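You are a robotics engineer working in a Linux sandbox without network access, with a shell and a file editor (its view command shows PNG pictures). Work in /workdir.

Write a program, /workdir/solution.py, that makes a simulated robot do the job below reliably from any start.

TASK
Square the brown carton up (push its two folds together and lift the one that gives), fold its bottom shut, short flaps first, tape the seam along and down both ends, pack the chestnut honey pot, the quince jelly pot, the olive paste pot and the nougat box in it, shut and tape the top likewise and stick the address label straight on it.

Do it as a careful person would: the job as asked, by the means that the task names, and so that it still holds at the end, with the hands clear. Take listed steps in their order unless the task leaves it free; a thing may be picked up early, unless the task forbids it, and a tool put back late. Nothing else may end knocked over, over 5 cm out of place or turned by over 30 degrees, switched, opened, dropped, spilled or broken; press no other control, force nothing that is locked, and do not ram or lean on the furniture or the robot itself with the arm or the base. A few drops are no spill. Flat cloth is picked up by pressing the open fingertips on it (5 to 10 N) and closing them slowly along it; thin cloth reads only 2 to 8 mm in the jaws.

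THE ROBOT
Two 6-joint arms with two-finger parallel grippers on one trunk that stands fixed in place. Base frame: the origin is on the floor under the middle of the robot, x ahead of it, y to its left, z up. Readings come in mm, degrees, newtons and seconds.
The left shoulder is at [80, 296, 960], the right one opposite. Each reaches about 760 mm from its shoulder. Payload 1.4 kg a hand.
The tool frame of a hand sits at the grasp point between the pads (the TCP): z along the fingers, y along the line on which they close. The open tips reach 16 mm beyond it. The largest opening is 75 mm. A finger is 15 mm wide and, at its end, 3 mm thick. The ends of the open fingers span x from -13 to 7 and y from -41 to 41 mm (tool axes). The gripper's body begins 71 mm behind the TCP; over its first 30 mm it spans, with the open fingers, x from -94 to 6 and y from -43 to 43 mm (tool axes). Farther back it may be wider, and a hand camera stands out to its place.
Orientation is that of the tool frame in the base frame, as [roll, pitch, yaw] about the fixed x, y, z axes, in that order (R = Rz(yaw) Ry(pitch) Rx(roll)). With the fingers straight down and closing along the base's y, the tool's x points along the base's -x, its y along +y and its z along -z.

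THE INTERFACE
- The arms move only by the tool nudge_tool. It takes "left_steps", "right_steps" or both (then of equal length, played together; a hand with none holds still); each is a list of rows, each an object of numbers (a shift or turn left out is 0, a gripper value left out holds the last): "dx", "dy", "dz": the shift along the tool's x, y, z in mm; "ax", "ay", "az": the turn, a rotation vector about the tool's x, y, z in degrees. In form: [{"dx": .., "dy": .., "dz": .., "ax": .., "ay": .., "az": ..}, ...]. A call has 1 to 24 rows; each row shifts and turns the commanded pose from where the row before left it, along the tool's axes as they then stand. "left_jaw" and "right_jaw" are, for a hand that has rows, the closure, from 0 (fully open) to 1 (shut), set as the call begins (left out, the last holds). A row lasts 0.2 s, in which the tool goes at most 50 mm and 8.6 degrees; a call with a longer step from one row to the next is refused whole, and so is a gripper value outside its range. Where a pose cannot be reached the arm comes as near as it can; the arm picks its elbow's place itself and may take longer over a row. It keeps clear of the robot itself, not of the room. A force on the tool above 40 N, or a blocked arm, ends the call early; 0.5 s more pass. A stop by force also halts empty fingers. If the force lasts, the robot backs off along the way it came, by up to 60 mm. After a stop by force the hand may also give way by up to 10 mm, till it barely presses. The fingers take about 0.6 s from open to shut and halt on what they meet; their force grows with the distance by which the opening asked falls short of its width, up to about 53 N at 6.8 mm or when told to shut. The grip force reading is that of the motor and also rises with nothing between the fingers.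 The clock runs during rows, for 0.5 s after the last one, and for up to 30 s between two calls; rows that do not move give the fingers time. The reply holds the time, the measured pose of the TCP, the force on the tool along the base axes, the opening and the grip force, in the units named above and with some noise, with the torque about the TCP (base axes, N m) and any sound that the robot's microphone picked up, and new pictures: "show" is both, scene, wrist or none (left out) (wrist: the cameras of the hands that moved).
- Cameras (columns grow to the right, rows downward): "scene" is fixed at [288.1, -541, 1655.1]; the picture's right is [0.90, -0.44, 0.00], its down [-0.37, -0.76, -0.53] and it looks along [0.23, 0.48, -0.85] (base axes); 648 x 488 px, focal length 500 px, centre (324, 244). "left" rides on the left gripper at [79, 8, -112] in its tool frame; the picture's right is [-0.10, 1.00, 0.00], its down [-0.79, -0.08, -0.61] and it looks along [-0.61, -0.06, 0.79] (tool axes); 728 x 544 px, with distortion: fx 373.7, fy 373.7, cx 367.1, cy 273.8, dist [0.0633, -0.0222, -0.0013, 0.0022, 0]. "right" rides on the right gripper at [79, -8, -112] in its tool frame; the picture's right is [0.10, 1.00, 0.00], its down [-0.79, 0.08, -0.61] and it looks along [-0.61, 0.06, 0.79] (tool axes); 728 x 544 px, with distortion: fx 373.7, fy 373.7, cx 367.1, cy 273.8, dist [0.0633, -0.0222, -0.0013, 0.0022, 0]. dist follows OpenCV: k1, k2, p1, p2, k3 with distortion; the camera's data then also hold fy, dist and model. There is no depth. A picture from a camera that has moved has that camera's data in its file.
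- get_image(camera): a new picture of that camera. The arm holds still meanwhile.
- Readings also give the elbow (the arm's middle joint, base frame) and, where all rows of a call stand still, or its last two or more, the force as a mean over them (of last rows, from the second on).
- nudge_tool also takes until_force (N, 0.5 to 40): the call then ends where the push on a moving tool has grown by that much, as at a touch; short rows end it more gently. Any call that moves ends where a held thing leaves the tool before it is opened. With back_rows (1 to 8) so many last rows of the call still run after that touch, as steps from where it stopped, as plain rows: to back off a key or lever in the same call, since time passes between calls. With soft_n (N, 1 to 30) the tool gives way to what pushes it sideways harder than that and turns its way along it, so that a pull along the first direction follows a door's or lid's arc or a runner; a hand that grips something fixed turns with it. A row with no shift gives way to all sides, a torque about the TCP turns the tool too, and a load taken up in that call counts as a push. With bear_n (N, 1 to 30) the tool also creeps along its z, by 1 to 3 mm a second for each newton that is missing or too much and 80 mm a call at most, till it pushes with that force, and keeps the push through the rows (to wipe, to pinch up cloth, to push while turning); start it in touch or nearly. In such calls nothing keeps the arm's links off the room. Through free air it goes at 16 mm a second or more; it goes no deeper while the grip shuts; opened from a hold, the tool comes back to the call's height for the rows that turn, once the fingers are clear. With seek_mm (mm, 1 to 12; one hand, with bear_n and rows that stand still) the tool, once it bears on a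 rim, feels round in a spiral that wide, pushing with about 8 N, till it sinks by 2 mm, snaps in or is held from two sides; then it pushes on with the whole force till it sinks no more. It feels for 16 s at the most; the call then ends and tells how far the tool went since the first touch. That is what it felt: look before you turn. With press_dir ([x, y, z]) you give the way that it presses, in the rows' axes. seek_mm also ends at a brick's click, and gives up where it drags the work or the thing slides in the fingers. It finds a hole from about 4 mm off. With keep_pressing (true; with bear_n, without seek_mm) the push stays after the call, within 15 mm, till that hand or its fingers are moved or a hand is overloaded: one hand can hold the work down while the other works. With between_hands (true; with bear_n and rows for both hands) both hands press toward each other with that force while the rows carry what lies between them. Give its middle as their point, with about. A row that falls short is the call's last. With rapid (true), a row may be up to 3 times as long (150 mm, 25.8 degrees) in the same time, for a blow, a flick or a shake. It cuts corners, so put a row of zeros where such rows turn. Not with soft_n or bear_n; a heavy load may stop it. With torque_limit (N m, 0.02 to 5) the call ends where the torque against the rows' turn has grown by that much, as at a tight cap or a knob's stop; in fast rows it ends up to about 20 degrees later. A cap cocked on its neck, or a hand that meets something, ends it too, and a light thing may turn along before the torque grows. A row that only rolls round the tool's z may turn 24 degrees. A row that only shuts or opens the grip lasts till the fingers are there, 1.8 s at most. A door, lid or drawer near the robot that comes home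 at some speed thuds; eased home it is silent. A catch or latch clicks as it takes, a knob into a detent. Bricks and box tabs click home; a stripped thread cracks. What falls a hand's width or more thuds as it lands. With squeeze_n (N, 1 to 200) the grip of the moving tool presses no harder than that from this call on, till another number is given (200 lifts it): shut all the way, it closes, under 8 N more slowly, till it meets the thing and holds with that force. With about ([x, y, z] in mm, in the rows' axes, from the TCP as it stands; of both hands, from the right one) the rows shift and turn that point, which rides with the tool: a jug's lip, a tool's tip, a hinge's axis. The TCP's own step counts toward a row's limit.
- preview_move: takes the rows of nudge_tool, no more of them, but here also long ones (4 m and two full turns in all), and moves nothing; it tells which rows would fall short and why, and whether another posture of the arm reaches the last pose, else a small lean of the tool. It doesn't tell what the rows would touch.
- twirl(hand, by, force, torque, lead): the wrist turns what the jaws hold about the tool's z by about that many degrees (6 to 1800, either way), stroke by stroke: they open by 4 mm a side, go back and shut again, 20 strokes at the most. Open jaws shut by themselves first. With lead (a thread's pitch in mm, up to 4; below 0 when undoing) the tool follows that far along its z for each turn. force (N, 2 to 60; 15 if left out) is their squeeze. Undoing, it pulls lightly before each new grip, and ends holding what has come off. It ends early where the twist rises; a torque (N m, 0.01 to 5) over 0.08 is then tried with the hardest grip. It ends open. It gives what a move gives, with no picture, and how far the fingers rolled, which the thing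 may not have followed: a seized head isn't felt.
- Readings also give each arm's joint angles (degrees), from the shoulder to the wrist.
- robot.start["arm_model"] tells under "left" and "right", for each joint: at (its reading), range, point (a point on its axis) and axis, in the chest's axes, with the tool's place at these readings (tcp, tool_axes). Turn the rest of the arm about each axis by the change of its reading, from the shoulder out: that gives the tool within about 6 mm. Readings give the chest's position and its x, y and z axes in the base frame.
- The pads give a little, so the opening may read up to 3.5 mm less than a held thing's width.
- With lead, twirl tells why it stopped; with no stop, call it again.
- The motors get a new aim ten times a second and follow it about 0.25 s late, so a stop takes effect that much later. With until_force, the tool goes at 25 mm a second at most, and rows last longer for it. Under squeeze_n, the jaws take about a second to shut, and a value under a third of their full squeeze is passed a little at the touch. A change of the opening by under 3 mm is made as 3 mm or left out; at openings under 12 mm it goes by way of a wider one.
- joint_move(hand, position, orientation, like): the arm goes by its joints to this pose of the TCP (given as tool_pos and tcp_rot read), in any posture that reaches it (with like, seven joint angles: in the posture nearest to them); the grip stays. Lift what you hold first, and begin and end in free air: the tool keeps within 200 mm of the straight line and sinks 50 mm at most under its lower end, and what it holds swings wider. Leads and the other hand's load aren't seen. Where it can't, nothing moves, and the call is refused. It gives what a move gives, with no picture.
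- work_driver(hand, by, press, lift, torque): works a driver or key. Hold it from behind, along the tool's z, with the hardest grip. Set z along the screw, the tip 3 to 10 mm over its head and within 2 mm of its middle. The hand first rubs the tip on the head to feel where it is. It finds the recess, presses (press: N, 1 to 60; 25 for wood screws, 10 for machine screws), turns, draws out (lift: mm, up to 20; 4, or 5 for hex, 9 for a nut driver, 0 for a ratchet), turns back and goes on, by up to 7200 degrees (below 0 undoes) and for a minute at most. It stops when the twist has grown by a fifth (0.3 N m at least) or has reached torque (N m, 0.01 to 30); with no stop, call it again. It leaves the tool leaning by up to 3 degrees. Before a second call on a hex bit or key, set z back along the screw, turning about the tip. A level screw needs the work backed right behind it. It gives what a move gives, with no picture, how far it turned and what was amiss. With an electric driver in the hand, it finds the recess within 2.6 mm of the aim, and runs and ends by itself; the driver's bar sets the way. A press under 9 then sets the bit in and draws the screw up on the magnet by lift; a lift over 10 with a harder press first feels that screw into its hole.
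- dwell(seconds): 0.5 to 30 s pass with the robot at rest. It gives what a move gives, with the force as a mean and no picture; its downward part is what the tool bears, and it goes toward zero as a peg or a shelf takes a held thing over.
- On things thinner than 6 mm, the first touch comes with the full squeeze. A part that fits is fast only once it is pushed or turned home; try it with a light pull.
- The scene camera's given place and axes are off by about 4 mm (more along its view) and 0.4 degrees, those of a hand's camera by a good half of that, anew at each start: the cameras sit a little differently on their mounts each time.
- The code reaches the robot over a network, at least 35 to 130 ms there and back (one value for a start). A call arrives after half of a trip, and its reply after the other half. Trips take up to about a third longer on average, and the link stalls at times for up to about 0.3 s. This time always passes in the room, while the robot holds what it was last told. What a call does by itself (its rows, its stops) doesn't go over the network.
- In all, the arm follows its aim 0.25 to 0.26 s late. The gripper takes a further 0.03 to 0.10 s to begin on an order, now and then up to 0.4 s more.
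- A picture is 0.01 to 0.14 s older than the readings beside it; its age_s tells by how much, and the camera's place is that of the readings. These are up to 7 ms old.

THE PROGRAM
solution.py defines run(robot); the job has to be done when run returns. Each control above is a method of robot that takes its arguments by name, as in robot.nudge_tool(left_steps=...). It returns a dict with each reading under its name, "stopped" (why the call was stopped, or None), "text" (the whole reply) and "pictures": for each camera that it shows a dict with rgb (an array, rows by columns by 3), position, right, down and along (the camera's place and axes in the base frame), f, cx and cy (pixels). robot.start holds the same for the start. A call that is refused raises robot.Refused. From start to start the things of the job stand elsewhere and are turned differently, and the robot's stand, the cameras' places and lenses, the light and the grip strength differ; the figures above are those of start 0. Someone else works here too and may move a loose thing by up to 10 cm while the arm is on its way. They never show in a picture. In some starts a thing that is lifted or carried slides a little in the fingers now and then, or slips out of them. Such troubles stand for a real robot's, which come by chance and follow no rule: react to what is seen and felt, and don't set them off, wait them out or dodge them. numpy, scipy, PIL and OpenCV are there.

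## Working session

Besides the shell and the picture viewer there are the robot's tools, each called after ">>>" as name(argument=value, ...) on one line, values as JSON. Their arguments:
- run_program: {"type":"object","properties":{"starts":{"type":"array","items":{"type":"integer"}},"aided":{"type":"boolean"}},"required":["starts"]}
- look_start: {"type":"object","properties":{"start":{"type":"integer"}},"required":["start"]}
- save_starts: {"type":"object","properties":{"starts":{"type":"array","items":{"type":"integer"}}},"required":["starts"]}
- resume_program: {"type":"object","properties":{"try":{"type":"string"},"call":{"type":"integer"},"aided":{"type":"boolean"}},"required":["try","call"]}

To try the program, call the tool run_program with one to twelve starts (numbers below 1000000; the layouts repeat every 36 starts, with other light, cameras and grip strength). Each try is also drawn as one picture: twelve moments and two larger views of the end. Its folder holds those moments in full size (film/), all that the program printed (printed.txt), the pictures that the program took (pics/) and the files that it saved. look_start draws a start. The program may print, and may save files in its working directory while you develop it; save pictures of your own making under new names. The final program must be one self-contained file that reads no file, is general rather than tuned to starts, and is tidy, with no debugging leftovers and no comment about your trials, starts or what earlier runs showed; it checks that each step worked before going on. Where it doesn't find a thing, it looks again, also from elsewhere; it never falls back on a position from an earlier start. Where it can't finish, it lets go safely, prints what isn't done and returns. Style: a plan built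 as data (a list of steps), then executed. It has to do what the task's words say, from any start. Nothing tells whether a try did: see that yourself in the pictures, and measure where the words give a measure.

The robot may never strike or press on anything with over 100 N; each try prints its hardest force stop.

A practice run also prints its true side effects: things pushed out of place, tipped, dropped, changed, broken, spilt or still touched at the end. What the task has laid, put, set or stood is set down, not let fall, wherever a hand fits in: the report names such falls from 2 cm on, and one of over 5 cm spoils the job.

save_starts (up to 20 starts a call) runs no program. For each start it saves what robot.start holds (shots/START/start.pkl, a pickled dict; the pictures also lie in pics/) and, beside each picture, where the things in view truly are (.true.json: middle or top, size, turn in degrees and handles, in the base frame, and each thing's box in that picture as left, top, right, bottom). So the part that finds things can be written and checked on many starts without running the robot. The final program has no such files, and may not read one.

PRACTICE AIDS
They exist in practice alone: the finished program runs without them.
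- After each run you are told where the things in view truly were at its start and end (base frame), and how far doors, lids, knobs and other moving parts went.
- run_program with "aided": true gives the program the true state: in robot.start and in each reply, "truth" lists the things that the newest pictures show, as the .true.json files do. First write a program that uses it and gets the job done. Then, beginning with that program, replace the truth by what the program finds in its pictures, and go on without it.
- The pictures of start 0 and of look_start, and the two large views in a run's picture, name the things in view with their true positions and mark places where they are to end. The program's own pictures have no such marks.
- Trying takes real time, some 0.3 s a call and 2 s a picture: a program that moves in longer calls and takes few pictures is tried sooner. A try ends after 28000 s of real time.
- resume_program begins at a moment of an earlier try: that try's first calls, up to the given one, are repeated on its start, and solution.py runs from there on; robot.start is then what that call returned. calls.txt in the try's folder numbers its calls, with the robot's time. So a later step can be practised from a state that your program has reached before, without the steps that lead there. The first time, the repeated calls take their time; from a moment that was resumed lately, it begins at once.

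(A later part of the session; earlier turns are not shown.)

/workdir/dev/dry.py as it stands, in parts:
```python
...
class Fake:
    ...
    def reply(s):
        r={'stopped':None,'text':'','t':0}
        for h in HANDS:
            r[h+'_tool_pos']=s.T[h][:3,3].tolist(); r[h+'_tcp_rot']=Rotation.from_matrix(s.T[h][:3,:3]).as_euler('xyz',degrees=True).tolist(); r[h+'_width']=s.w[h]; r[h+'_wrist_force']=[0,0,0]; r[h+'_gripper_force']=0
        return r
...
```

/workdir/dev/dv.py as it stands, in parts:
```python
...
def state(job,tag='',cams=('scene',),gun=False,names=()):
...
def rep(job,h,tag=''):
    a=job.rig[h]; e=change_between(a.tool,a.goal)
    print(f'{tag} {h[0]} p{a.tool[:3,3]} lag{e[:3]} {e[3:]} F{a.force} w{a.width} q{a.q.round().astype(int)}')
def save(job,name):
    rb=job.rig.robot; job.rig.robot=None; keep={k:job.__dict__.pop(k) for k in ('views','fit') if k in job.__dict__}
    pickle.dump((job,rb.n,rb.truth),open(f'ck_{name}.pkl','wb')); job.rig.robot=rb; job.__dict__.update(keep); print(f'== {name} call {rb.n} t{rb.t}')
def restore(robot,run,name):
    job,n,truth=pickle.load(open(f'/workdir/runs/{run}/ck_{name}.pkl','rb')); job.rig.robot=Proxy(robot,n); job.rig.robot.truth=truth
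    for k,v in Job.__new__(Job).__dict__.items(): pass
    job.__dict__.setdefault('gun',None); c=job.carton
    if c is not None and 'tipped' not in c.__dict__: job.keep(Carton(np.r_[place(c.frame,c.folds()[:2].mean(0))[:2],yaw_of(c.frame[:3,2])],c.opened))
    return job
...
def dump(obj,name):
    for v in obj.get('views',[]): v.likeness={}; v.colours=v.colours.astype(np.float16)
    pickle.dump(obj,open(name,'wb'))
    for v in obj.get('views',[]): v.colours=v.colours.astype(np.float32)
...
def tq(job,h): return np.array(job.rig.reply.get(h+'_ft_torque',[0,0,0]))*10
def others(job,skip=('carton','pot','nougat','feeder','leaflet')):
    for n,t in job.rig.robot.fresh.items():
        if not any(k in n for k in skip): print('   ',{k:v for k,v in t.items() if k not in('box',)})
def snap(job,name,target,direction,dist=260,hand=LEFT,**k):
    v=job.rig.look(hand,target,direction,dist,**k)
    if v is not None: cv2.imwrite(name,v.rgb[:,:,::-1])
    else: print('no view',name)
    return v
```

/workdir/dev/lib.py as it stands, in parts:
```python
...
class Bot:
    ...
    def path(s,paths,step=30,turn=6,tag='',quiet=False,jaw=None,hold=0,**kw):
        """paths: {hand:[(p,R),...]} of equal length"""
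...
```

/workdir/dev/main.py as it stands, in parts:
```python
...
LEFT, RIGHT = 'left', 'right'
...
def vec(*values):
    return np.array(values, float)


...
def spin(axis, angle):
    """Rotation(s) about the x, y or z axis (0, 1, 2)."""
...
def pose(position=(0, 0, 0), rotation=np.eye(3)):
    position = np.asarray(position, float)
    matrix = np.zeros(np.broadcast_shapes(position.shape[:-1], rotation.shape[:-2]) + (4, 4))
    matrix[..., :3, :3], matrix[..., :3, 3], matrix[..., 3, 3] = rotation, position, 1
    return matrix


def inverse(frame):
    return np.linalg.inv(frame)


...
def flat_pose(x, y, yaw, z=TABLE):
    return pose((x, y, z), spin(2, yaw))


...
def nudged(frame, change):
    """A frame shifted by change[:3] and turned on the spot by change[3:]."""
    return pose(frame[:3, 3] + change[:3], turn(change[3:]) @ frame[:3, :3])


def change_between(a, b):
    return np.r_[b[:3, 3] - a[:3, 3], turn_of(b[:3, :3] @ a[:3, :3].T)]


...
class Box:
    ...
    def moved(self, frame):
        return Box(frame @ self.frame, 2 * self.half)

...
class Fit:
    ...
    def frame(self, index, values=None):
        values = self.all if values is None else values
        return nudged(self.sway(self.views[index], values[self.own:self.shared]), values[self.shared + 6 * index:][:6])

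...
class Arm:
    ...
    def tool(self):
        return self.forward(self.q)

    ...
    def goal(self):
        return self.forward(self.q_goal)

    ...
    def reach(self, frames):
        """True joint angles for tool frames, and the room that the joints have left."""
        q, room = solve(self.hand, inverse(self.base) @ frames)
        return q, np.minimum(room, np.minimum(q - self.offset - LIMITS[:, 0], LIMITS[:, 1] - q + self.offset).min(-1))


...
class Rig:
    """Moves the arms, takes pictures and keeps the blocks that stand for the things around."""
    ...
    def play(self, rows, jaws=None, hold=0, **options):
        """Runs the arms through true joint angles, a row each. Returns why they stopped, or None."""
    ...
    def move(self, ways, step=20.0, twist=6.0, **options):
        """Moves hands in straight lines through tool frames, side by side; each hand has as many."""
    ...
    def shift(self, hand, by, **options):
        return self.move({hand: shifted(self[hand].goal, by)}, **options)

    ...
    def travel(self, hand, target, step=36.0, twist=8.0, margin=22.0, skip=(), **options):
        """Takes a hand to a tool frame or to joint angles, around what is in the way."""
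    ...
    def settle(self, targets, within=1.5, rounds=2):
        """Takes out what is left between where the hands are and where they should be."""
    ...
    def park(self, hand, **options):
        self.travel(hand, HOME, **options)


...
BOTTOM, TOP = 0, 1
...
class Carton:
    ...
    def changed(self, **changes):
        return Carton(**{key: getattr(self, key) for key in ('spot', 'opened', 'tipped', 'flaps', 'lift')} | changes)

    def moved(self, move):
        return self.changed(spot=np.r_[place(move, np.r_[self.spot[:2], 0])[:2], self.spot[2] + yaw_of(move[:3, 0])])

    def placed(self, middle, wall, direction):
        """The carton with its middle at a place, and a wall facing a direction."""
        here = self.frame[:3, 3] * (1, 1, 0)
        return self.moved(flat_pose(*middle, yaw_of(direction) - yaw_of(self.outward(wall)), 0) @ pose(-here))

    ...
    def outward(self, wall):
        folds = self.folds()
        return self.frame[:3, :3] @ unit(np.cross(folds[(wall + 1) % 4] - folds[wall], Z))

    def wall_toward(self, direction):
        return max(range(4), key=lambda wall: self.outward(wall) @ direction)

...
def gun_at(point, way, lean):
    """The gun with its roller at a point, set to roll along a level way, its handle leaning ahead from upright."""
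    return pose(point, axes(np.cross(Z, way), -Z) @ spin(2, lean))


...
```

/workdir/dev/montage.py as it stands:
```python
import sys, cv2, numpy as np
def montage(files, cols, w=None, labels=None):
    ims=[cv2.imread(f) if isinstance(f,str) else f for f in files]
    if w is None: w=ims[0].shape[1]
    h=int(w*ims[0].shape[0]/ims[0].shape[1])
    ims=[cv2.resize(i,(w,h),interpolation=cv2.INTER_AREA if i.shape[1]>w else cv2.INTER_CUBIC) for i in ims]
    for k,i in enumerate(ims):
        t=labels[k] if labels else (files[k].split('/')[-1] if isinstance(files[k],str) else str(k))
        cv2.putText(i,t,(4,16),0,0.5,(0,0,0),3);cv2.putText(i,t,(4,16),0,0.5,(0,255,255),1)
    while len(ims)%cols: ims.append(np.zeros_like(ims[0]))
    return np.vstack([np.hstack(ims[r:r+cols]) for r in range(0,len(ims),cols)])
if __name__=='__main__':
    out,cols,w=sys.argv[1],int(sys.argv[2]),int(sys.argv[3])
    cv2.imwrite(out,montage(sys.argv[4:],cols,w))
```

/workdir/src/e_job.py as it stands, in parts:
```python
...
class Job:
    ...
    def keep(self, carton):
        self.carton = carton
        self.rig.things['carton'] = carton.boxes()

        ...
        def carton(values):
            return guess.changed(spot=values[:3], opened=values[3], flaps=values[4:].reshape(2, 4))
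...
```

>>> resume_program(try="055_start5", call=351, aided=true)

```text
start 5: the program ran to its end; ended at 592 s after 15 calls; force stops 0; side effects: pk gun is still touched; picture: runs/056_start5/film.png
truly, at the start (base frame, mm): brown carton middle [368.0, -72.0, 722.0], turned -85.0 degrees; chestnut honey pot middle [424.0, 147.0, 753.0], turned -100.0 degrees; brown carton inside top [324.0, -76.0, 803.0], turned -85.0 degrees; quince jelly pot middle [435.0, 317.0, 753.0], turned -91.0 degrees; olive paste pot middle [496.0, 233.0, 753.0], turned 62.0 degrees; nougat box middle [328.0, 273.0, 755.0], turned -130.0 degrees; address label middle [591.0, 113.0, 795.0], turned -116.0 degrees; brown carton left bottom flap middle [279.0, -49.0, 728.0], turned to 0.0 degrees (shut 90.0, open 0.0); brown carton front bottom flap middle [277.0, -79.0, 722.0], turned to 0.0 degrees (shut 90.0, open 0.0); brown carton left wall middle [366.0, -42.0, 728.0], turned to 2.0 degrees (shut 90.0, open 0.0); brown carton left top flap middle [453.0, -35.0, 728.0], turned to 0.0 degrees (shut 90.0, open 0.0); brown carton back bottom flap middle [290.0, -239.0, 731.0], turned to 0.0 degrees (shut 90.0, open 0.0); brown carton front top flap middle [459.0, -65.0, 722.0], turned to 0.0 degrees (shut 90.0, open 0.0); brown carton back wall middle [381.0, -232.0, 731.0], turned to 178.0 degrees (shut 90.0, open 0.0); brown carton right bottom flap middle [296.0, -269.0, 725.0], turned to -0.0 degrees (shut 90.0, open 0.0); brown carton right wall middle [383.0, -262.0, 725.0], turned to 2.0 degrees (shut 90.0, open 0.0)
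truly, at the end (base frame, mm): brown carton middle [469.0, -75.0, 851.0], turned 125.0 degrees; chestnut honey pot middle [423.0, 150.0, 753.0], turned -101.0 degrees; brown carton inside top [402.0, -121.0, 896.0], turned 125.0 degrees; quince jelly pot middle [435.0, 317.0, 753.0], turned -91.0 degrees; olive paste pot middle [496.0, 233.0, 753.0], turned 62.0 degrees; nougat box middle [328.0, 273.0, 755.0], turned -130.0 degrees; address label middle [601.0, 128.0, 795.0], turned -119.0 degrees; red tape gun middle [324.0, -6.0, 1059.0], turned -42.0 degrees; brown carton right bottom flap middle [361.0, -62.0, 898.0], turned to 90.0 degrees (shut 90.0, open 0.0); brown carton right wall middle [338.0, -29.0, 851.0], turned to 89.9 degrees (shut 90.0, open 0.0); brown carton back bottom flap middle [368.0, -144.0, 902.0], turned to 90.2 degrees (shut 90.0, open 0.0); brown carton front bottom flap middle [435.0, -98.0, 902.0], turned to 90.3 degrees (shut 90.0, open 0.0); brown carton back wall middle [334.0, -167.0, 851.0], turned to 90.1 degrees (shut 90.0, open 0.0); brown carton left bottom flap middle [442.0, -180.0, 898.0], turned to 90.0 degrees (shut 90.0, open 0.0); brown carton right top flap middle [338.0, -29.0, 764.0], turned to 0.7 degrees (shut 90.0, open 0.0); brown carton left wall middle [465.0, -213.0, 851.0], turned to 89.9 degrees (shut 90.0, open 0.0)
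truly, parts that move: brown carton left bottom flap turns from 90 (shut) to 0 (open) degrees: 0 at the start, 0 to 90 on the way, 90 at the end; brown carton front bottom flap turns from 90 (shut) to 0 (open) degrees: 0 at the start, 0 to 90.3 on the way, 90.3 at the end; brown carton left wall turns from 90 (shut) to 0 (open) degrees: 2 at the start, 2 to 89.9 on the way, 89.9 at the end; brown carton left top flap turns from 90 (shut) to 0 (open) degrees: 0 at the start, 0 to 8.8 on the way, 8.8 at the end; brown carton back bottom flap turns from 90 (shut) to 0 (open) degrees: 0 at the start, 0 to 90.3 on the way, 90.2 at the end; brown carton front top flap turns from 90 (shut) to 0 (open) degrees: 0 at the start, 0 to 0.9 on the way, 0.9 at the end; brown carton back wall turns from 90 (shut) to 0 (open) degrees: 178 at the start, 90.1 to 178 on the way, 90.1 at the end; brown carton right bottom flap turns from 90 (shut) to 0 (open) degrees: -0 at the start, -0 to 90 on the way, 90 at the end
100 roller [106.6   9.3  11.5] aim [98.1  7.9  6.6] F [-1.4 -0.4 -1.7] T [2.9 2.3 0.3]
left off #354 | bB90 fB90 lB90 rB90 C[469, -75, 851] y125 t90 lw90 bT-3 fT1
alone roller [106.9   9.1  11.5] aim [98.1  7.9  6.6] F [-0.7 -0.  -0.8] T [3.8 1.8 0.4]
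== alone call 357 t572.4
(140, -2, 5.0) roller [143.3  13.7  12.5] aim [137.9   9.3   7.5] F [-0.6  1.5 -0.3] T [2.1 0.2 0.2]
 #359 | bB90 fB90 lB90 rB90 C[469, -75, 851] y125 t90 lw90 bT-3 fT1 rT1
(180, -2, 20.0) roller [178.4  14.5  12.9] aim [178.   10.3   8.5] F [-1.6 -1.1 -0.5] T [ 0.2 -0.8  0.4]
 #361 | bB90 fB90 lB90 rB90 C[469, -75, 851] y125 t90 lw90 bT-3 fT1 rT1
  #362 heard: snap
(215, -2, 35.0) roller [204.7   8.6  13.9] aim [213.3  10.7   9.4] F [-2.7 -0.8  0.8] T [-2.6 -2.4  0.4]
 #363 | bB90 fB90 lB90 rB90 C[469, -75, 851] y125 t90 lw90 rT1
== edge call 366 t592.0
```

```bash
cd /workdir && python dev/montage.py v/m.png 2 728 runs/056_start5/a.png runs/056_start5/b.png; ls runs/056_start5/pics
```

```text
415_scene.json
415_scene.png
418_scene.json
418_scene.png
420_left.json
420_left.png
423_scene.json
423_scene.png
425_scene.json
425_scene.png
427_scene.json
427_scene.png
429_left.json
429_left.png
```

View /workdir/v/m.png

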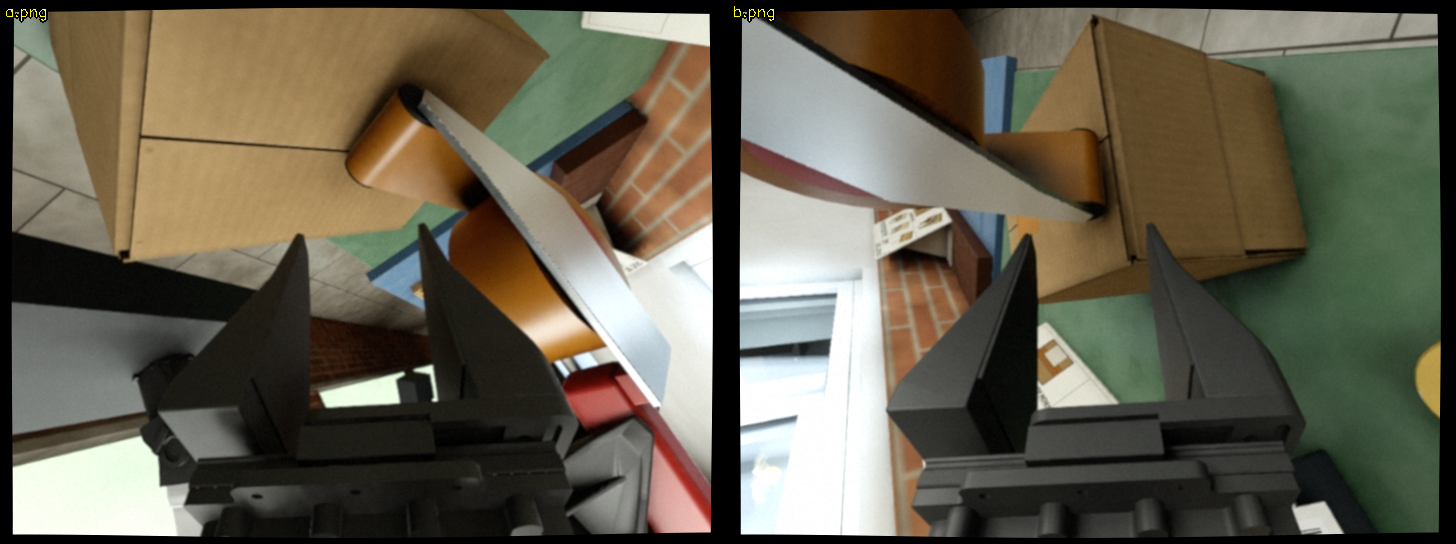

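```bash
cd /workdir && cat > solution.py <<'E'
import sys; sys.path.insert(0,'/workdir/dev')
from dv import *
def run(robot):
    job=restore(robot,'056_start5','edge'); rig=job.rig; end=BOTTOM; SEAM=spin(2,122.)@X; FAR=np.cross(SEAM,Z)
    c=job.carton; L,R,N,F=(c.wall_toward(d) for d in (SEAM,-SEAM,-FAR,FAR))
    way=c.outward(L); edge=c.frame[:3,3]-way*113.5+Z*52.25; g=inverse(job.gun_in_hand); side=np.cross(way,Z)
    rig.shift(RIGHT,Z*50,step=8); state(job,'lifted')
    rig.travel(RIGHT,pose((430,-480,900))@pose(rotation=spin(2,35.))@pose((141,-50.5,0))@g,step=25,twist=6); state(job,'away'); others(job)
    snap(job,'a.png',edge+way*100,-way*.2-Z,260)
E
python dev/dry.py | tail -3
```

```text
DRY OK 0.3
```

>>> resume_program(try="056_start5", call=366, aided=true)

```text
start 5: the program ran to its end; ended at 611 s after 8 calls; force stops 0; side effects: pk gun is still touched; picture: runs/057_start5/film.png
truly, at the start (base frame, mm): brown carton middle [368.0, -72.0, 722.0], turned -85.0 degrees; chestnut honey pot middle [424.0, 147.0, 753.0], turned -100.0 degrees; brown carton inside top [324.0, -76.0, 803.0], turned -85.0 degrees; quince jelly pot middle [435.0, 317.0, 753.0], turned -91.0 degrees; olive paste pot middle [496.0, 233.0, 753.0], turned 62.0 degrees; nougat box middle [328.0, 273.0, 755.0], turned -130.0 degrees; address label middle [591.0, 113.0, 795.0], turned -116.0 degrees; brown carton left bottom flap middle [279.0, -49.0, 728.0], turned to 0.0 degrees (shut 90.0, open 0.0); brown carton front bottom flap middle [277.0, -79.0, 722.0], turned to 0.0 degrees (shut 90.0, open 0.0); brown carton left wall middle [366.0, -42.0, 728.0], turned to 2.0 degrees (shut 90.0, open 0.0); brown carton left top flap middle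 [453.0, -35.0, 728.0], turned to 0.0 degrees (shut 90.0, open 0.0); brown carton back bottom flap middle [290.0, -239.0, 731.0], turned to 0.0 degrees (shut 90.0, open 0.0); brown carton front top flap middle [459.0, -65.0, 722.0], turned to 0.0 degrees (shut 90.0, open 0.0); brown carton back wall middle [381.0, -232.0, 731.0], turned to 178.0 degrees (shut 90.0, open 0.0); brown carton right bottom flap middle [296.0, -269.0, 725.0], turned to -0.0 degrees (shut 90.0, open 0.0); brown carton right wall middle [383.0, -262.0, 725.0], turned to 2.0 degrees (shut 90.0, open 0.0)
truly, at the end (base frame, mm): brown carton middle [469.0, -75.0, 851.0], turned 125.0 degrees; chestnut honey pot middle [423.0, 150.0, 753.0], turned -101.0 degrees; brown carton inside top [402.0, -121.0, 896.0], turned 125.0 degrees; quince jelly pot middle [435.0, 317.0, 753.0], turned -91.0 degrees; olive paste pot middle [496.0, 233.0, 753.0], turned 62.0 degrees; nougat box middle [328.0, 273.0, 755.0], turned -130.0 degrees; address label middle [601.0, 128.0, 795.0], turned -119.0 degrees; red tape gun middle [431.0, -483.0, 894.0], turned 36.0 degrees; brown carton back bottom flap middle [368.0, -144.0, 902.0], turned to 90.0 degrees (shut 90.0, open 0.0); brown carton right bottom flap middle [361.0, -62.0, 898.0], turned to 89.7 degrees (shut 90.0, open 0.0); brown carton front bottom flap middle [435.0, -98.0, 902.0], turned to 90.0 degrees (shut 90.0, open 0.0); brown carton left bottom flap middle [442.0, -180.0, 898.0], turned to 89.7 degrees (shut 90.0, open 0.0); brown carton back wall middle [334.0, -167.0, 851.0], turned to 90.1 degrees (shut 90.0, open 0.0); brown carton right wall middle [338.0, -29.0, 851.0], turned to 89.9 degrees (shut 90.0, open 0.0); brown carton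 left wall middle [465.0, -213.0, 851.0], turned to 89.9 degrees (shut 90.0, open 0.0); brown carton back top flap middle [332.0, -169.0, 760.0], turned to -3.3 degrees (shut 90.0, open 0.0)
truly, parts that move: brown carton left bottom flap turns from 90 (shut) to 0 (open) degrees: 0 at the start, 0 to 89.7 on the way, 89.7 at the end; brown carton front bottom flap turns from 90 (shut) to 0 (open) degrees: 0 at the start, 0 to 90.3 on the way, 90 at the end; brown carton left wall turns from 90 (shut) to 0 (open) degrees: 2 at the start, 2 to 89.9 on the way, 89.9 at the end; brown carton left top flap turns from 90 (shut) to 0 (open) degrees: 0 at the start, 0 to 8.8 on the way, 8.8 at the end; brown carton back bottom flap turns from 90 (shut) to 0 (open) degrees: 0 at the start, 0 to 90.3 on the way, 90 at the end; brown carton front top flap turns from 90 (shut) to 0 (open) degrees: 0 at the start, 0 to 0.9 on the way, 0.9 at the end; brown carton back wall turns from 90 (shut) to 0 (open) degrees: 178 at the start, 90.1 to 178 on the way, 90.1 at the end; brown carton right bottom flap turns from 90 (shut) to 0 (open) degrees: -0 at the start, -0 to 90 on the way, 89.7 at the end
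lifted #368 | bB90 fB90 lB90 rB90 C[469, -75, 851] y125 t90 lw90 bT-3 fT1
away #371 | bB90 fB90 lB90 C[469, -75, 851] y125 t90 lw90 bT-3 lT9
    {'name': 'address label', 'centre': [601.0, 128.0, 795.0], 'size': [76.0, 114.0, 0.0], 'yaw': -119.0, 'tilt': 0, 'foot_top_z': [794.0, 796.0]}
    {'name': 'red tape gun', 'centre': [431.0, -484.0, 894.0], 'size': [307.0, 125.0, 58.0], 'yaw': 36.0, 'tilt': 9, 'foot_top_z': [841.0, 947.0], 'handles': [[366.0, -552.0, 908.0]]}
```

```bash
cd /workdir && ls runs/057_start5/pics; python dev/montage.py v/m.png 2 728 runs/057_start5/a.png $(ls runs/057_start5/pics/*scene.png | tail -1)
```

```text
435_scene.json
435_scene.png
438_scene.json
438_scene.png
441_left.json
441_left.png
```

View /workdir/v/m.png

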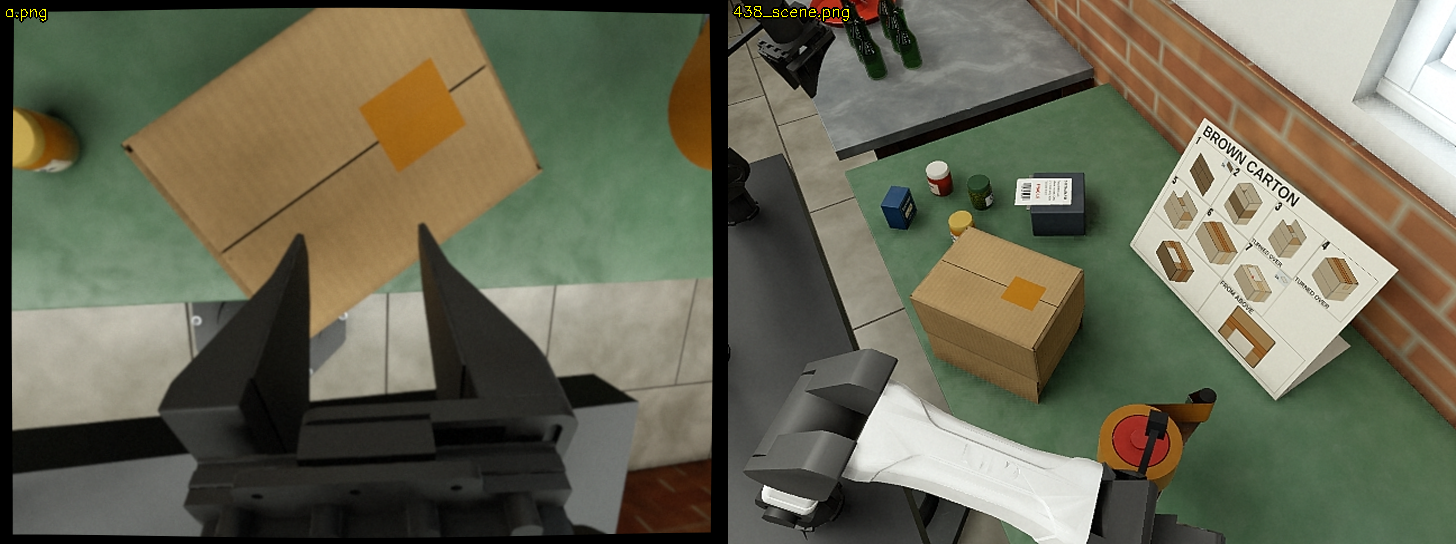

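```bash
cd /workdir && cat > solution.py <<'E'
import sys; sys.path.insert(0,'/workdir/dev')
from dv import *
def run(robot):
    job=restore(robot,'054_start5','ready'); rig=job.rig; end=BOTTOM; SEAM=spin(2,122.)@X; FAR=np.cross(SEAM,Z)
    job.keep(job.carton.moved(flat_pose(4,2,0,0)).changed()); c=job.carton.placed((402,-121),job.carton.wall_toward(SEAM),spin(2,124.4)@X); job.keep(c)
    L,R,N,F=(c.wall_toward(d) for d in (SEAM,-SEAM,-FAR,FAR))
    rig.shift(LEFT,-11*Z); rep(job,LEFT)
    way=c.outward(L); edge=c.frame[:3,3]-way*113.5+Z*52.25; g=inverse(job.gun_in_hand); side=np.cross(way,Z)
    at=lambda s,h,lean:gun_at(edge+way*s+Z*h,way,lean)@g
    for lean in (-40,-55,-70,-85): print(lean,*rig[RIGHT].reach(at(-12,-50,float(lean))))
    def where(tag):
        G=rig[RIGHT].tool@job.gun_in_hand; d=G[:3,3]-edge; A=rig[RIGHT].goal@job.gun_in_hand; e=A[:3,3]-edge
        print(tag,'r',vec(d@way,d@side,d[2]),'lag',vec((e-d)@way,(e-d)@side,(e-d)[2]),'F',vec(rig[RIGHT].force@way,rig[RIGHT].force@side,rig[RIGHT].force[2]),tq(job,RIGHT),rig[RIGHT].width)
    T=at(-30,-55,-55.); rig.move({RIGHT:T},step=8,twist=3); rig.settle({RIGHT:T},rounds=4); where('before')
    off=change_between(T,rig[RIGHT].goal); go=lambda *p,**k:rig.move({RIGHT:nudged(at(*p),off)},step=5,twist=3)
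    for s in (-10,0,10,20): go(s,-55,-55.); where(f's{s}')
    save(job,'pressed')
    for h in (-40,-25,-10): go(20,h,-55.); where(f'h{h}')
    state(job,'up',gun=True)
    for p in ((15,3,-50.),(12,8,-40.),(18,2,-30.),(30,-8,-20.),(55,-10,-10.),(80,-10,0.),(105,-10,0.)): go(*p); where(p)
    state(job,'top',gun=True); save(job,'top')
    rig.move({LEFT:rig[LEFT].goal@pose(-60*Z)},step=8); rig.park(LEFT)
    for p in ((140,-10,5.),(180,-10,10.),(215,-10,15.)): go(*p); where(p)
    state(job); save(job,'edge')
    for p in ((235,10,15.),(280,14,15.)): go(*p); where(p)
    snap(job,'a.png',edge+way*230,-way*.2-side*.8-Z*.3,230,margin=15); state(job); save(job,'beyond')
E
python dev/dry.py | egrep -v ' r \['
```

```text
-40 [-24.6  26.5 110.7 -27.8  25.5  23.8] 23.353332941540547
-55 [-27.3  40.1 104.1 -36.5  20.7  39.7] 18.608576896854206
-70 [-28.7  53.9  98.2 -49.5  17.6  59.2] 15.532061572875708
-85 [-29.1  68.3  92.  -66.   16.4  81.9] 14.281649106091425
== pressed call 335 t0
== top call 347 t0
== edge call 353 t0
== beyond call 358 t0
DRY OK 0.2
```

>>> resume_program(try="054_start5", call=329, aided=true)

```text
start 5: the program ran to its end; ended at 594 s after 31 calls; force stops 0; side effects: pk gun is still touched; picture: runs/058_start5/film.png
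truly, at the start (base frame, mm): brown carton middle [368.0, -72.0, 722.0], turned -85.0 degrees; chestnut honey pot middle [424.0, 147.0, 753.0], turned -100.0 degrees; brown carton inside top [324.0, -76.0, 803.0], turned -85.0 degrees; quince jelly pot middle [435.0, 317.0, 753.0], turned -91.0 degrees; olive paste pot middle [496.0, 233.0, 753.0], turned 62.0 degrees; nougat box middle [328.0, 273.0, 755.0], turned -130.0 degrees; address label middle [591.0, 113.0, 795.0], turned -116.0 degrees; brown carton left bottom flap middle [279.0, -49.0, 728.0], turned to 0.0 degrees (shut 90.0, open 0.0); brown carton front bottom flap middle [277.0, -79.0, 722.0], turned to 0.0 degrees (shut 90.0, open 0.0); brown carton left wall middle [366.0, -42.0, 728.0], turned to 2.0 degrees (shut 90.0, open 0.0); brown carton left top flap middle [453.0, -35.0, 728.0], turned to 0.0 degrees (shut 90.0, open 0.0); brown carton back bottom flap middle [290.0, -239.0, 731.0], turned to 0.0 degrees (shut 90.0, open 0.0); brown carton front top flap middle [459.0, -65.0, 722.0], turned to 0.0 degrees (shut 90.0, open 0.0); brown carton back wall middle [381.0, -232.0, 731.0], turned to 178.0 degrees (shut 90.0, open 0.0); brown carton right bottom flap middle [296.0, -269.0, 725.0], turned to -0.0 degrees (shut 90.0, open 0.0); brown carton right wall middle [383.0, -262.0, 725.0], turned to 2.0 degrees (shut 90.0, open 0.0)
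truly, at the end (base frame, mm): brown carton middle [471.0, -83.0, 851.0], turned 125.0 degrees; chestnut honey pot middle [423.0, 150.0, 753.0], turned -101.0 degrees; quince jelly pot middle [435.0, 317.0, 753.0], turned -91.0 degrees; olive paste pot middle [496.0, 233.0, 753.0], turned 62.0 degrees; address label middle [601.0, 128.0, 795.0], turned -119.0 degrees; red tape gun middle [308.0, 7.0, 1057.0], turned -37.0 degrees; brown carton right bottom flap middle [363.0, -71.0, 900.0], turned to 87.7 degrees (shut 90.0, open 0.0); brown carton right wall middle [340.0, -37.0, 851.0], turned to 89.4 degrees (shut 90.0, open 0.0); brown carton front bottom flap middle [445.0, -101.0, 927.0], turned to 52.0 degrees (shut 90.0, open 0.0); brown carton back bottom flap middle [363.0, -157.0, 927.0], turned to 52.2 degrees (shut 90.0, open 0.0); brown carton right top flap middle [340.0, -38.0, 764.0], turned to 0.7 degrees (shut 90.0, open 0.0); brown carton left bottom flap middle [445.0, -187.0, 900.0], turned to 87.6 degrees (shut 90.0, open 0.0); brown carton back wall middle [336.0, -175.0, 851.0], turned to 90.6 degrees (shut 90.0, open 0.0); brown carton front top flap middle [471.0, -83.0, 760.0], turned to 0.5 degrees (shut 90.0, open 0.0); brown carton left wall middle [468.0, -221.0, 851.0], turned to 89.4 degrees (shut 90.0, open 0.0); brown carton back top flap middle [335.0, -176.0, 760.0], turned to -2.4 degrees (shut 90.0, open 0.0)
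truly, parts that move: brown carton left bottom flap turns from 90 (shut) to 0 (open) degrees: 0 at the start, 0 to 90 on the way, 87.6 at the end; brown carton front bottom flap turns from 90 (shut) to 0 (open) degrees: 0 at the start, 0 to 90.3 on the way, 52 at the end; brown carton left wall turns from 90 (shut) to 0 (open) degrees: 2 at the start, 2 to 89.9 on the way, 89.4 at the end; brown carton left top flap turns from 90 (shut) to 0 (open) degrees: 0 at the start, 0 to 8.8 on the way, 8.8 at the end; brown carton back bottom flap turns from 90 (shut) to 0 (open) degrees: 0 at the start, 0 to 90.3 on the way, 52.2 at the end; brown carton front top flap turns from 90 (shut) to 0 (open) degrees: 0 at the start, 0 to 0.5 on the way, 0.5 at the end; brown carton back wall turns from 90 (shut) to 0 (open) degrees: 178 at the start, 90.1 to 178 on the way, 90.6 at the end; brown carton right bottom flap turns from 90 (shut) to 0 (open) degrees: -0 at the start, -0 to 90 on the way, 87.7 at the end
.6  59.2] 15.532061572875708
-85 [-29.1  68.3  92.  -66.   16.4  81.9] 14.281649106091425
before r [-29.6   1.2 -54.1] lag [ 4.4 -4.4  9.4] F [ 1.9 -0.8 -3.6] [-2.3 -0.8 -0.5] 21.8
s-10 r [-11.8  -0.6 -56.7] lag [ 6.6 -2.6 12.1] F [-6.3  1.9 -6.2] [-2.3 -0.5  0.5] 21.8
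s0 r [-10.7   4.6 -62.4] lag [15.5 -7.8 17.7] F [-6.3  0.9 -5.4] [-3.5 -1.6  0.7] 21.8
s10 r [-10.1   9.3 -66.6] lag [ 24.8 -12.6  21.9] F [-8.5  1.6 -5.9] [-4.6 -2.4 -0.1] 21.8
s20 r [ -9.   14.6 -71. ] lag [ 33.8 -17.8  26.4] F [-10.2   1.   -5.6] [-6.3 -3.   0.6] 21.8
== pressed call 337 t548.0
h-40 r [ -9.4  14.9 -60. ] lag [ 34.2 -18.2  30.4] F [-6.4  0.1 -7.6] [-7.1 -4.5 -0.7] 21.8
h-25 r [ -9.9  15.1 -45.2] lag [ 34.7 -18.3  30.6] F [-5.9  0.8 -8.1] [-7.3 -4.9 -1. ] 21.8
h-10 r [ -9.7  14.9 -30.9] lag [ 34.5 -18.1  31.2] F [-6.7  0.4 -7.7] [-7.8 -4.4 -1.2] 21.8
up #341 | bB90 fB90 lB90 rB90 C[469, -75, 851] y124 t90 lw90 red tape g[560.0, -334.0, 930.0] y111.0 t96 lT9
(15, 3, -50.0) r [-10.5  11.3 -10.9] lag [ 30.6 -14.1  24.1] F [-5.4  0.9 -7.1] [-5.1 -4.2 -1.4] 21.8
(12, 8, -40.0) r [13.8 -1.  11.4] lag [ 3.8 -1.   6.4] F [-3.9  2.  -4.2] [-1.6 -1.1 -0.6] 21.8
(18, 2, -30.0) r [29.9 -3.7 11. ] lag [-5.8  2.6  0.3] F [-3.9  2.4 -1.9] [0.6 0.7 0.4] 21.8
  #345 heard: rip
(30, -8, -20.0) r [54.2 -3.2 10. ] lag [-17.6   3.   -9.2] F [-2.5  1.1  2.3] [ 5.3  3.4 -0.1] 21.8
(55, -10, -10.0) r [74.3  4.2 10.2] lag [-12.4  -3.4 -12. ] F [-2.3 -0.   3.2] [4.  3.9 0.8] 21.8
(80, -10, 0.0) r [89.8 11.3 10.9] lag [ -2.8  -9.6 -13.3] F [-2.1  2.2  4.4] [2.8 1.1 0.1] 21.8
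(105, -10, 0.0) r [108.8  13.3  10.9] lag [  3.2 -11.6 -13.3] F [-2.2  1.5  4.4] [1.8 1.1 0.5] 21.8
top #349 | bB90 fB90 lB90 rB90 C[469, -75, 851] y124 t90 lw90 red tape g[443.0, -163.0, 1056.0] y41.0 t100 bT-3 lT9
== top call 349 t568.6
  #350 heard: rip
(140, -10, 5.0) r [150.9  14.   11.2] lag [ -3.8 -11.8 -14. ] F [-0.5  0.4  3.3] [1.5 2.2 0.4] 21.8
(180, -10, 10.0) r [192.4  15.2  11.6] lag [ -5.3 -12.6 -14.7] F [-1.7 -1.   2.6] [0.8 1.2 0.3] 21.8
(215, -10, 15.0) r [230.5  11.    5.5] lag [-8.5 -8.  -9. ] F [-1.1  0.1 -2.1] [ 3.5 -2.5  0.2] 21.8
 #355 | bB53 fB79 lB89 rB89 C[470, -81, 851] y125 t90 lw90 bT-2 fT0
== edge call 355 t583.7
(235, 10, 15.0) r [241.8  -8.9   4.3] lag [ 0.3 11.9 12.3] F [-1.4 -1.5 -7.8] [1.6 0.6 0.6] 21.8
(280, 14, 15.0) r [284.2 -12.2   6.5] lag [ 2.9 15.2 14. ] F [-2.5 -2.4 -6.6] [1.3 1.3 0.8] 21.8
 #360 | bB52 fB52 lB88 rB88 C[471, -83, 851] y125 t90 lw89 bT-2 fT0 rT1
== beyond call 360 t593.3
```

```bash
cd /workdir && ls runs/058_start5/pics; python dev/montage.py v/m.png 2 728 runs/058_start5/a.png $(ls runs/058_start5/pics/*scene.png | tail -4 | sed -n '1p;2p;4p')
```

```text
392_scene.json
392_scene.png
404_scene.json
404_scene.png
412_scene.json
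412_scene.png
418_scene.json
418_scene.png
422_left.json
422_left.png
423_scene.json
423_scene.png
```

View /workdir/v/m.png

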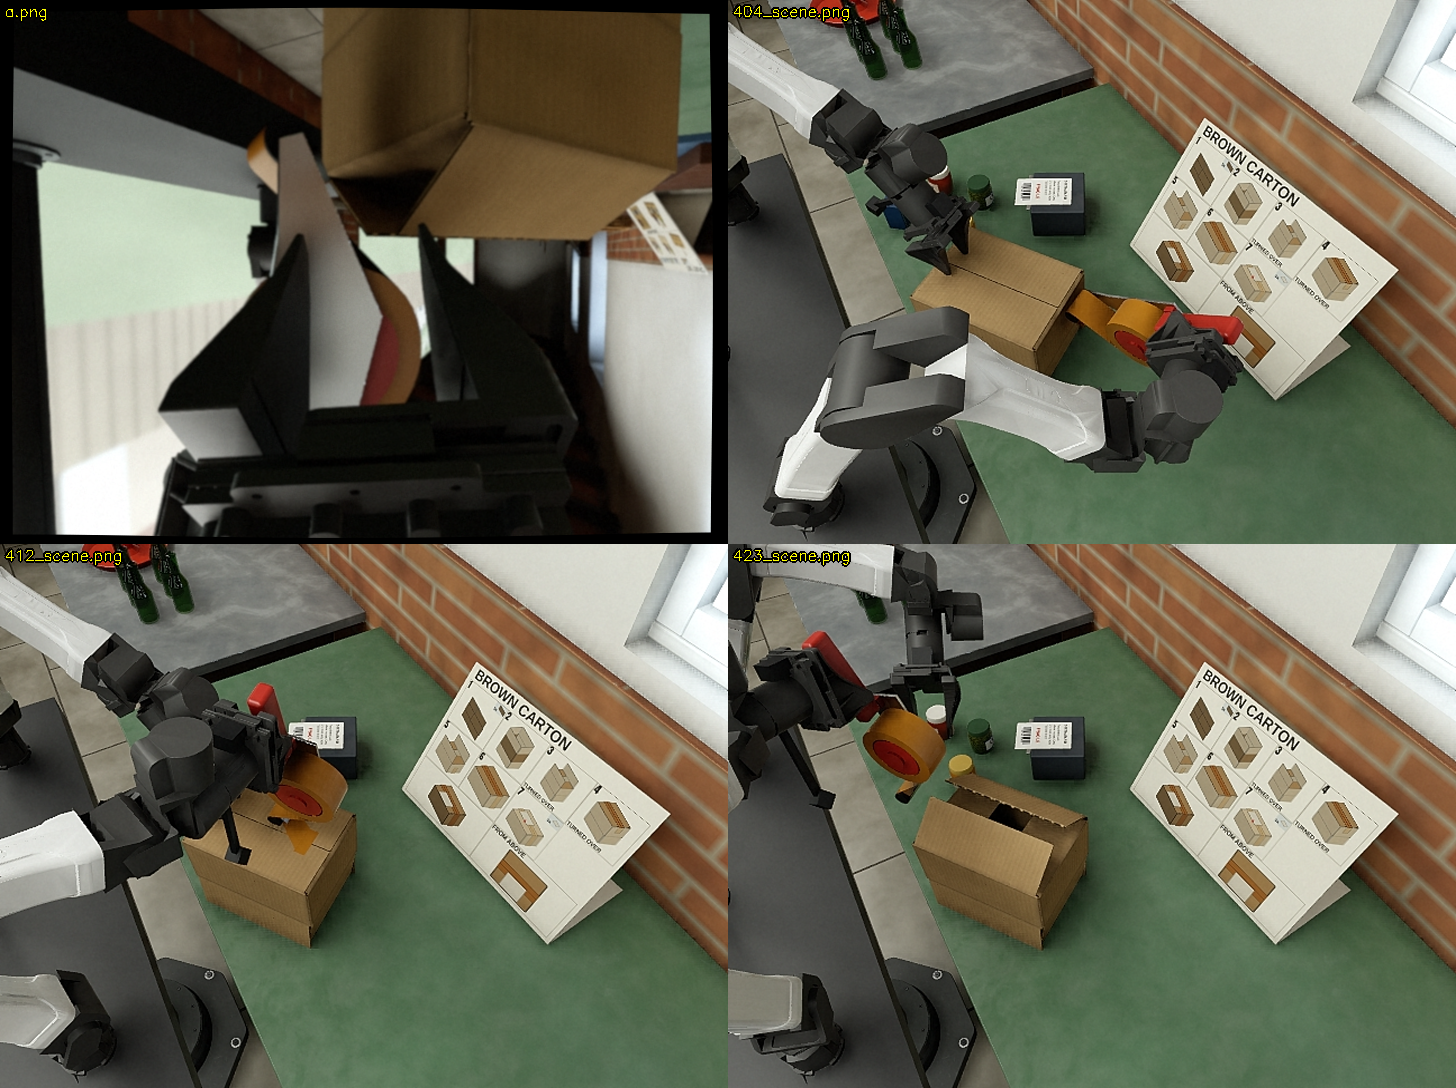

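```bash
cd /workdir && cat >> dev/dv.py <<'E'
LOG=[]
_play=Rig.play
def _p(s,rows,*a,**k):
    r=_play(s,rows,*a,**k)
    for h in rows: LOG.append(dict(hand=h,aim=s[h].aim,read=s[h].read,force=s[h].force,torque=np.array(s.reply.get(h+'_ft_torque',[0,0,0])),tag=TAG[0]))
    return r
Rig.play=_p; TAG=['']
E
cat > solution.py <<'E'
import sys; sys.path.insert(0,'/workdir/dev')
from dv import *
def run(robot):
    job=restore(robot,'054_start5','ready'); rig=job.rig; end=BOTTOM; SEAM=spin(2,122.)@X; FAR=np.cross(SEAM,Z)
    c=job.carton.placed((402,-121),job.carton.wall_toward(SEAM),spin(2,124.4)@X); job.keep(c)
    L,R,N,F=(c.wall_toward(d) for d in (SEAM,-SEAM,-FAR,FAR))
    TAG[0]='left'
    for d in (-4,-4,-4,4,-4): rig.shift(LEFT,d*Z)
    way=c.outward(L); edge=c.frame[:3,3]-way*113.5+Z*52.25; g=inverse(job.gun_in_hand); side=np.cross(way,Z)
    at=lambda s,h,lean:gun_at(edge+way*s+Z*h,way,lean)@g
    rng=np.random.default_rng(1)
    for p in ((-70,-20,-40.),(-40,80,0.)):
        TAG[0]='go'; rig.move({RIGHT:at(p[0],p[1],-30.)}); rig.move({RIGHT:at(*p)}); q0=rig[RIGHT].q_goal; TAG[0]='free'
        for k in range(16):
            q=q0+rng.choice([-1,1],6)*vec(1,1,1,2.5,2.5,2.5)*rng.uniform(.6,1.2,6); rig.play({RIGHT:np.linspace(rig[RIGHT].q_goal,q,3)[1:]},hold=2*(k%2))
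    TAG[0]='go'; rig.move({RIGHT:at(50,40,0.)}); TAG[0]='top'
    for h in (20,10,0,-10,-18,-8,5,30): rig.move({RIGHT:at(50,h,0.)},step=5,hold=2)
    pickle.dump((LOG,job.gun_in_hand),open('log.pkl','wb'))
E
python dev/dry.py | egrep -v ' r \['
```

```text
DRY OK 0.1
```

>>> resume_program(try="054_start5", call=329)

```text
start 5: the program ran to its end; ended at 602 s after 50 calls; force stops 0; side effects: pacco back bottom is still touched; pacco front bottom is still touched; pk gun is still touched; picture: runs/059_start5/film.png
truly, at the start (base frame, mm): brown carton middle [368.0, -72.0, 722.0], turned -85.0 degrees; chestnut honey pot middle [424.0, 147.0, 753.0], turned -100.0 degrees; brown carton inside top [324.0, -76.0, 803.0], turned -85.0 degrees; quince jelly pot middle [435.0, 317.0, 753.0], turned -91.0 degrees; olive paste pot middle [496.0, 233.0, 753.0], turned 62.0 degrees; nougat box middle [328.0, 273.0, 755.0], turned -130.0 degrees; address label middle [591.0, 113.0, 795.0], turned -116.0 degrees; brown carton left bottom flap middle [279.0, -49.0, 728.0], turned to 0.0 degrees (shut 90.0, open 0.0); brown carton front bottom flap middle [277.0, -79.0, 722.0], turned to 0.0 degrees (shut 90.0, open 0.0); brown carton left wall middle [366.0, -42.0, 728.0], turned to 2.0 degrees (shut 90.0, open 0.0); brown carton left top flap middle [453.0, -35.0, 728.0], turned to 0.0 degrees (shut 90.0, open 0.0); brown carton back bottom flap middle [290.0, -239.0, 731.0], turned to 0.0 degrees (shut 90.0, open 0.0); brown carton front top flap middle [459.0, -65.0, 722.0], turned to 0.0 degrees (shut 90.0, open 0.0); brown carton back wall middle [381.0, -232.0, 731.0], turned to 178.0 degrees (shut 90.0, open 0.0); brown carton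 right bottom flap middle [296.0, -269.0, 725.0], turned to -0.0 degrees (shut 90.0, open 0.0); brown carton right wall middle [383.0, -262.0, 725.0], turned to 2.0 degrees (shut 90.0, open 0.0)
truly, at the end (base frame, mm): brown carton middle [469.0, -75.0, 851.0], turned 124.0 degrees; brown carton inside top [402.0, -122.0, 896.0], turned 124.0 degrees; quince jelly pot middle [435.0, 317.0, 753.0], turned -91.0 degrees; nougat box middle [328.0, 273.0, 755.0], turned -130.0 degrees; address label middle [601.0, 128.0, 795.0], turned -119.0 degrees; brown carton right bottom flap middle [362.0, -63.0, 898.0], turned to 90.0 degrees (shut 90.0, open 0.0); brown carton right wall middle [338.0, -30.0, 851.0], turned to 89.9 degrees (shut 90.0, open 0.0); red tape gun middle [460.0, -213.0, 1059.0], turned 84.0 degrees; brown carton front bottom flap middle [436.0, -98.0, 902.0], turned to 90.3 degrees (shut 90.0, open 0.0); brown carton back bottom flap middle [368.0, -145.0, 902.0], turned to 90.3 degrees (shut 90.0, open 0.0); brown carton back wall middle [334.0, -168.0, 851.0], turned to 90.1 degrees (shut 90.0, open 0.0); brown carton left bottom flap middle [442.0, -180.0, 898.0], turned to 90.0 degrees (shut 90.0, open 0.0); brown carton back top flap middle [332.0, -169.0, 760.0], turned to -3.4 degrees (shut 90.0, open 0.0); brown carton left wall middle [465.0, -214.0, 851.0], turned to 89.9 degrees (shut 90.0, open 0.0); brown carton left top flap middle [462.0, -209.0, 764.0], turned to 8.8 degrees (shut 90.0, open 0.0); label feeder middle [623.0, 116.0, 757.0], turned -119.0 degrees
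truly, parts that move: brown carton left bottom flap turns from 90 (shut) to 0 (open) degrees: 0 at the start, 0 to 90 on the way, 90 at the end; brown carton front bottom flap turns from 90 (shut) to 0 (open) degrees: 0 at the start, 0 to 90.3 on the way, 90.3 at the end; brown carton left wall turns from 90 (shut) to 0 (open) degrees: 2 at the start, 2 to 89.9 on the way, 89.9 at the end; brown carton left top flap turns from 90 (shut) to 0 (open) degrees: 0 at the start, 0 to 8.8 on the way, 8.8 at the end; brown carton back bottom flap turns from 90 (shut) to 0 (open) degrees: 0 at the start, 0 to 90.3 on the way, 90.3 at the end; brown carton front top flap turns from 90 (shut) to 0 (open) degrees: 0 at the start, 0 to 0 on the way, 0 at the end; brown carton back wall turns from 90 (shut) to 0 (open) degrees: 178 at the start, 90.1 to 178 on the way, 90.1 at the end; brown carton right bottom flap turns from 90 (shut) to 0 (open) degrees: -0 at the start, -0 to 90 on the way, 90 at the end
  #372 heard: rip
```

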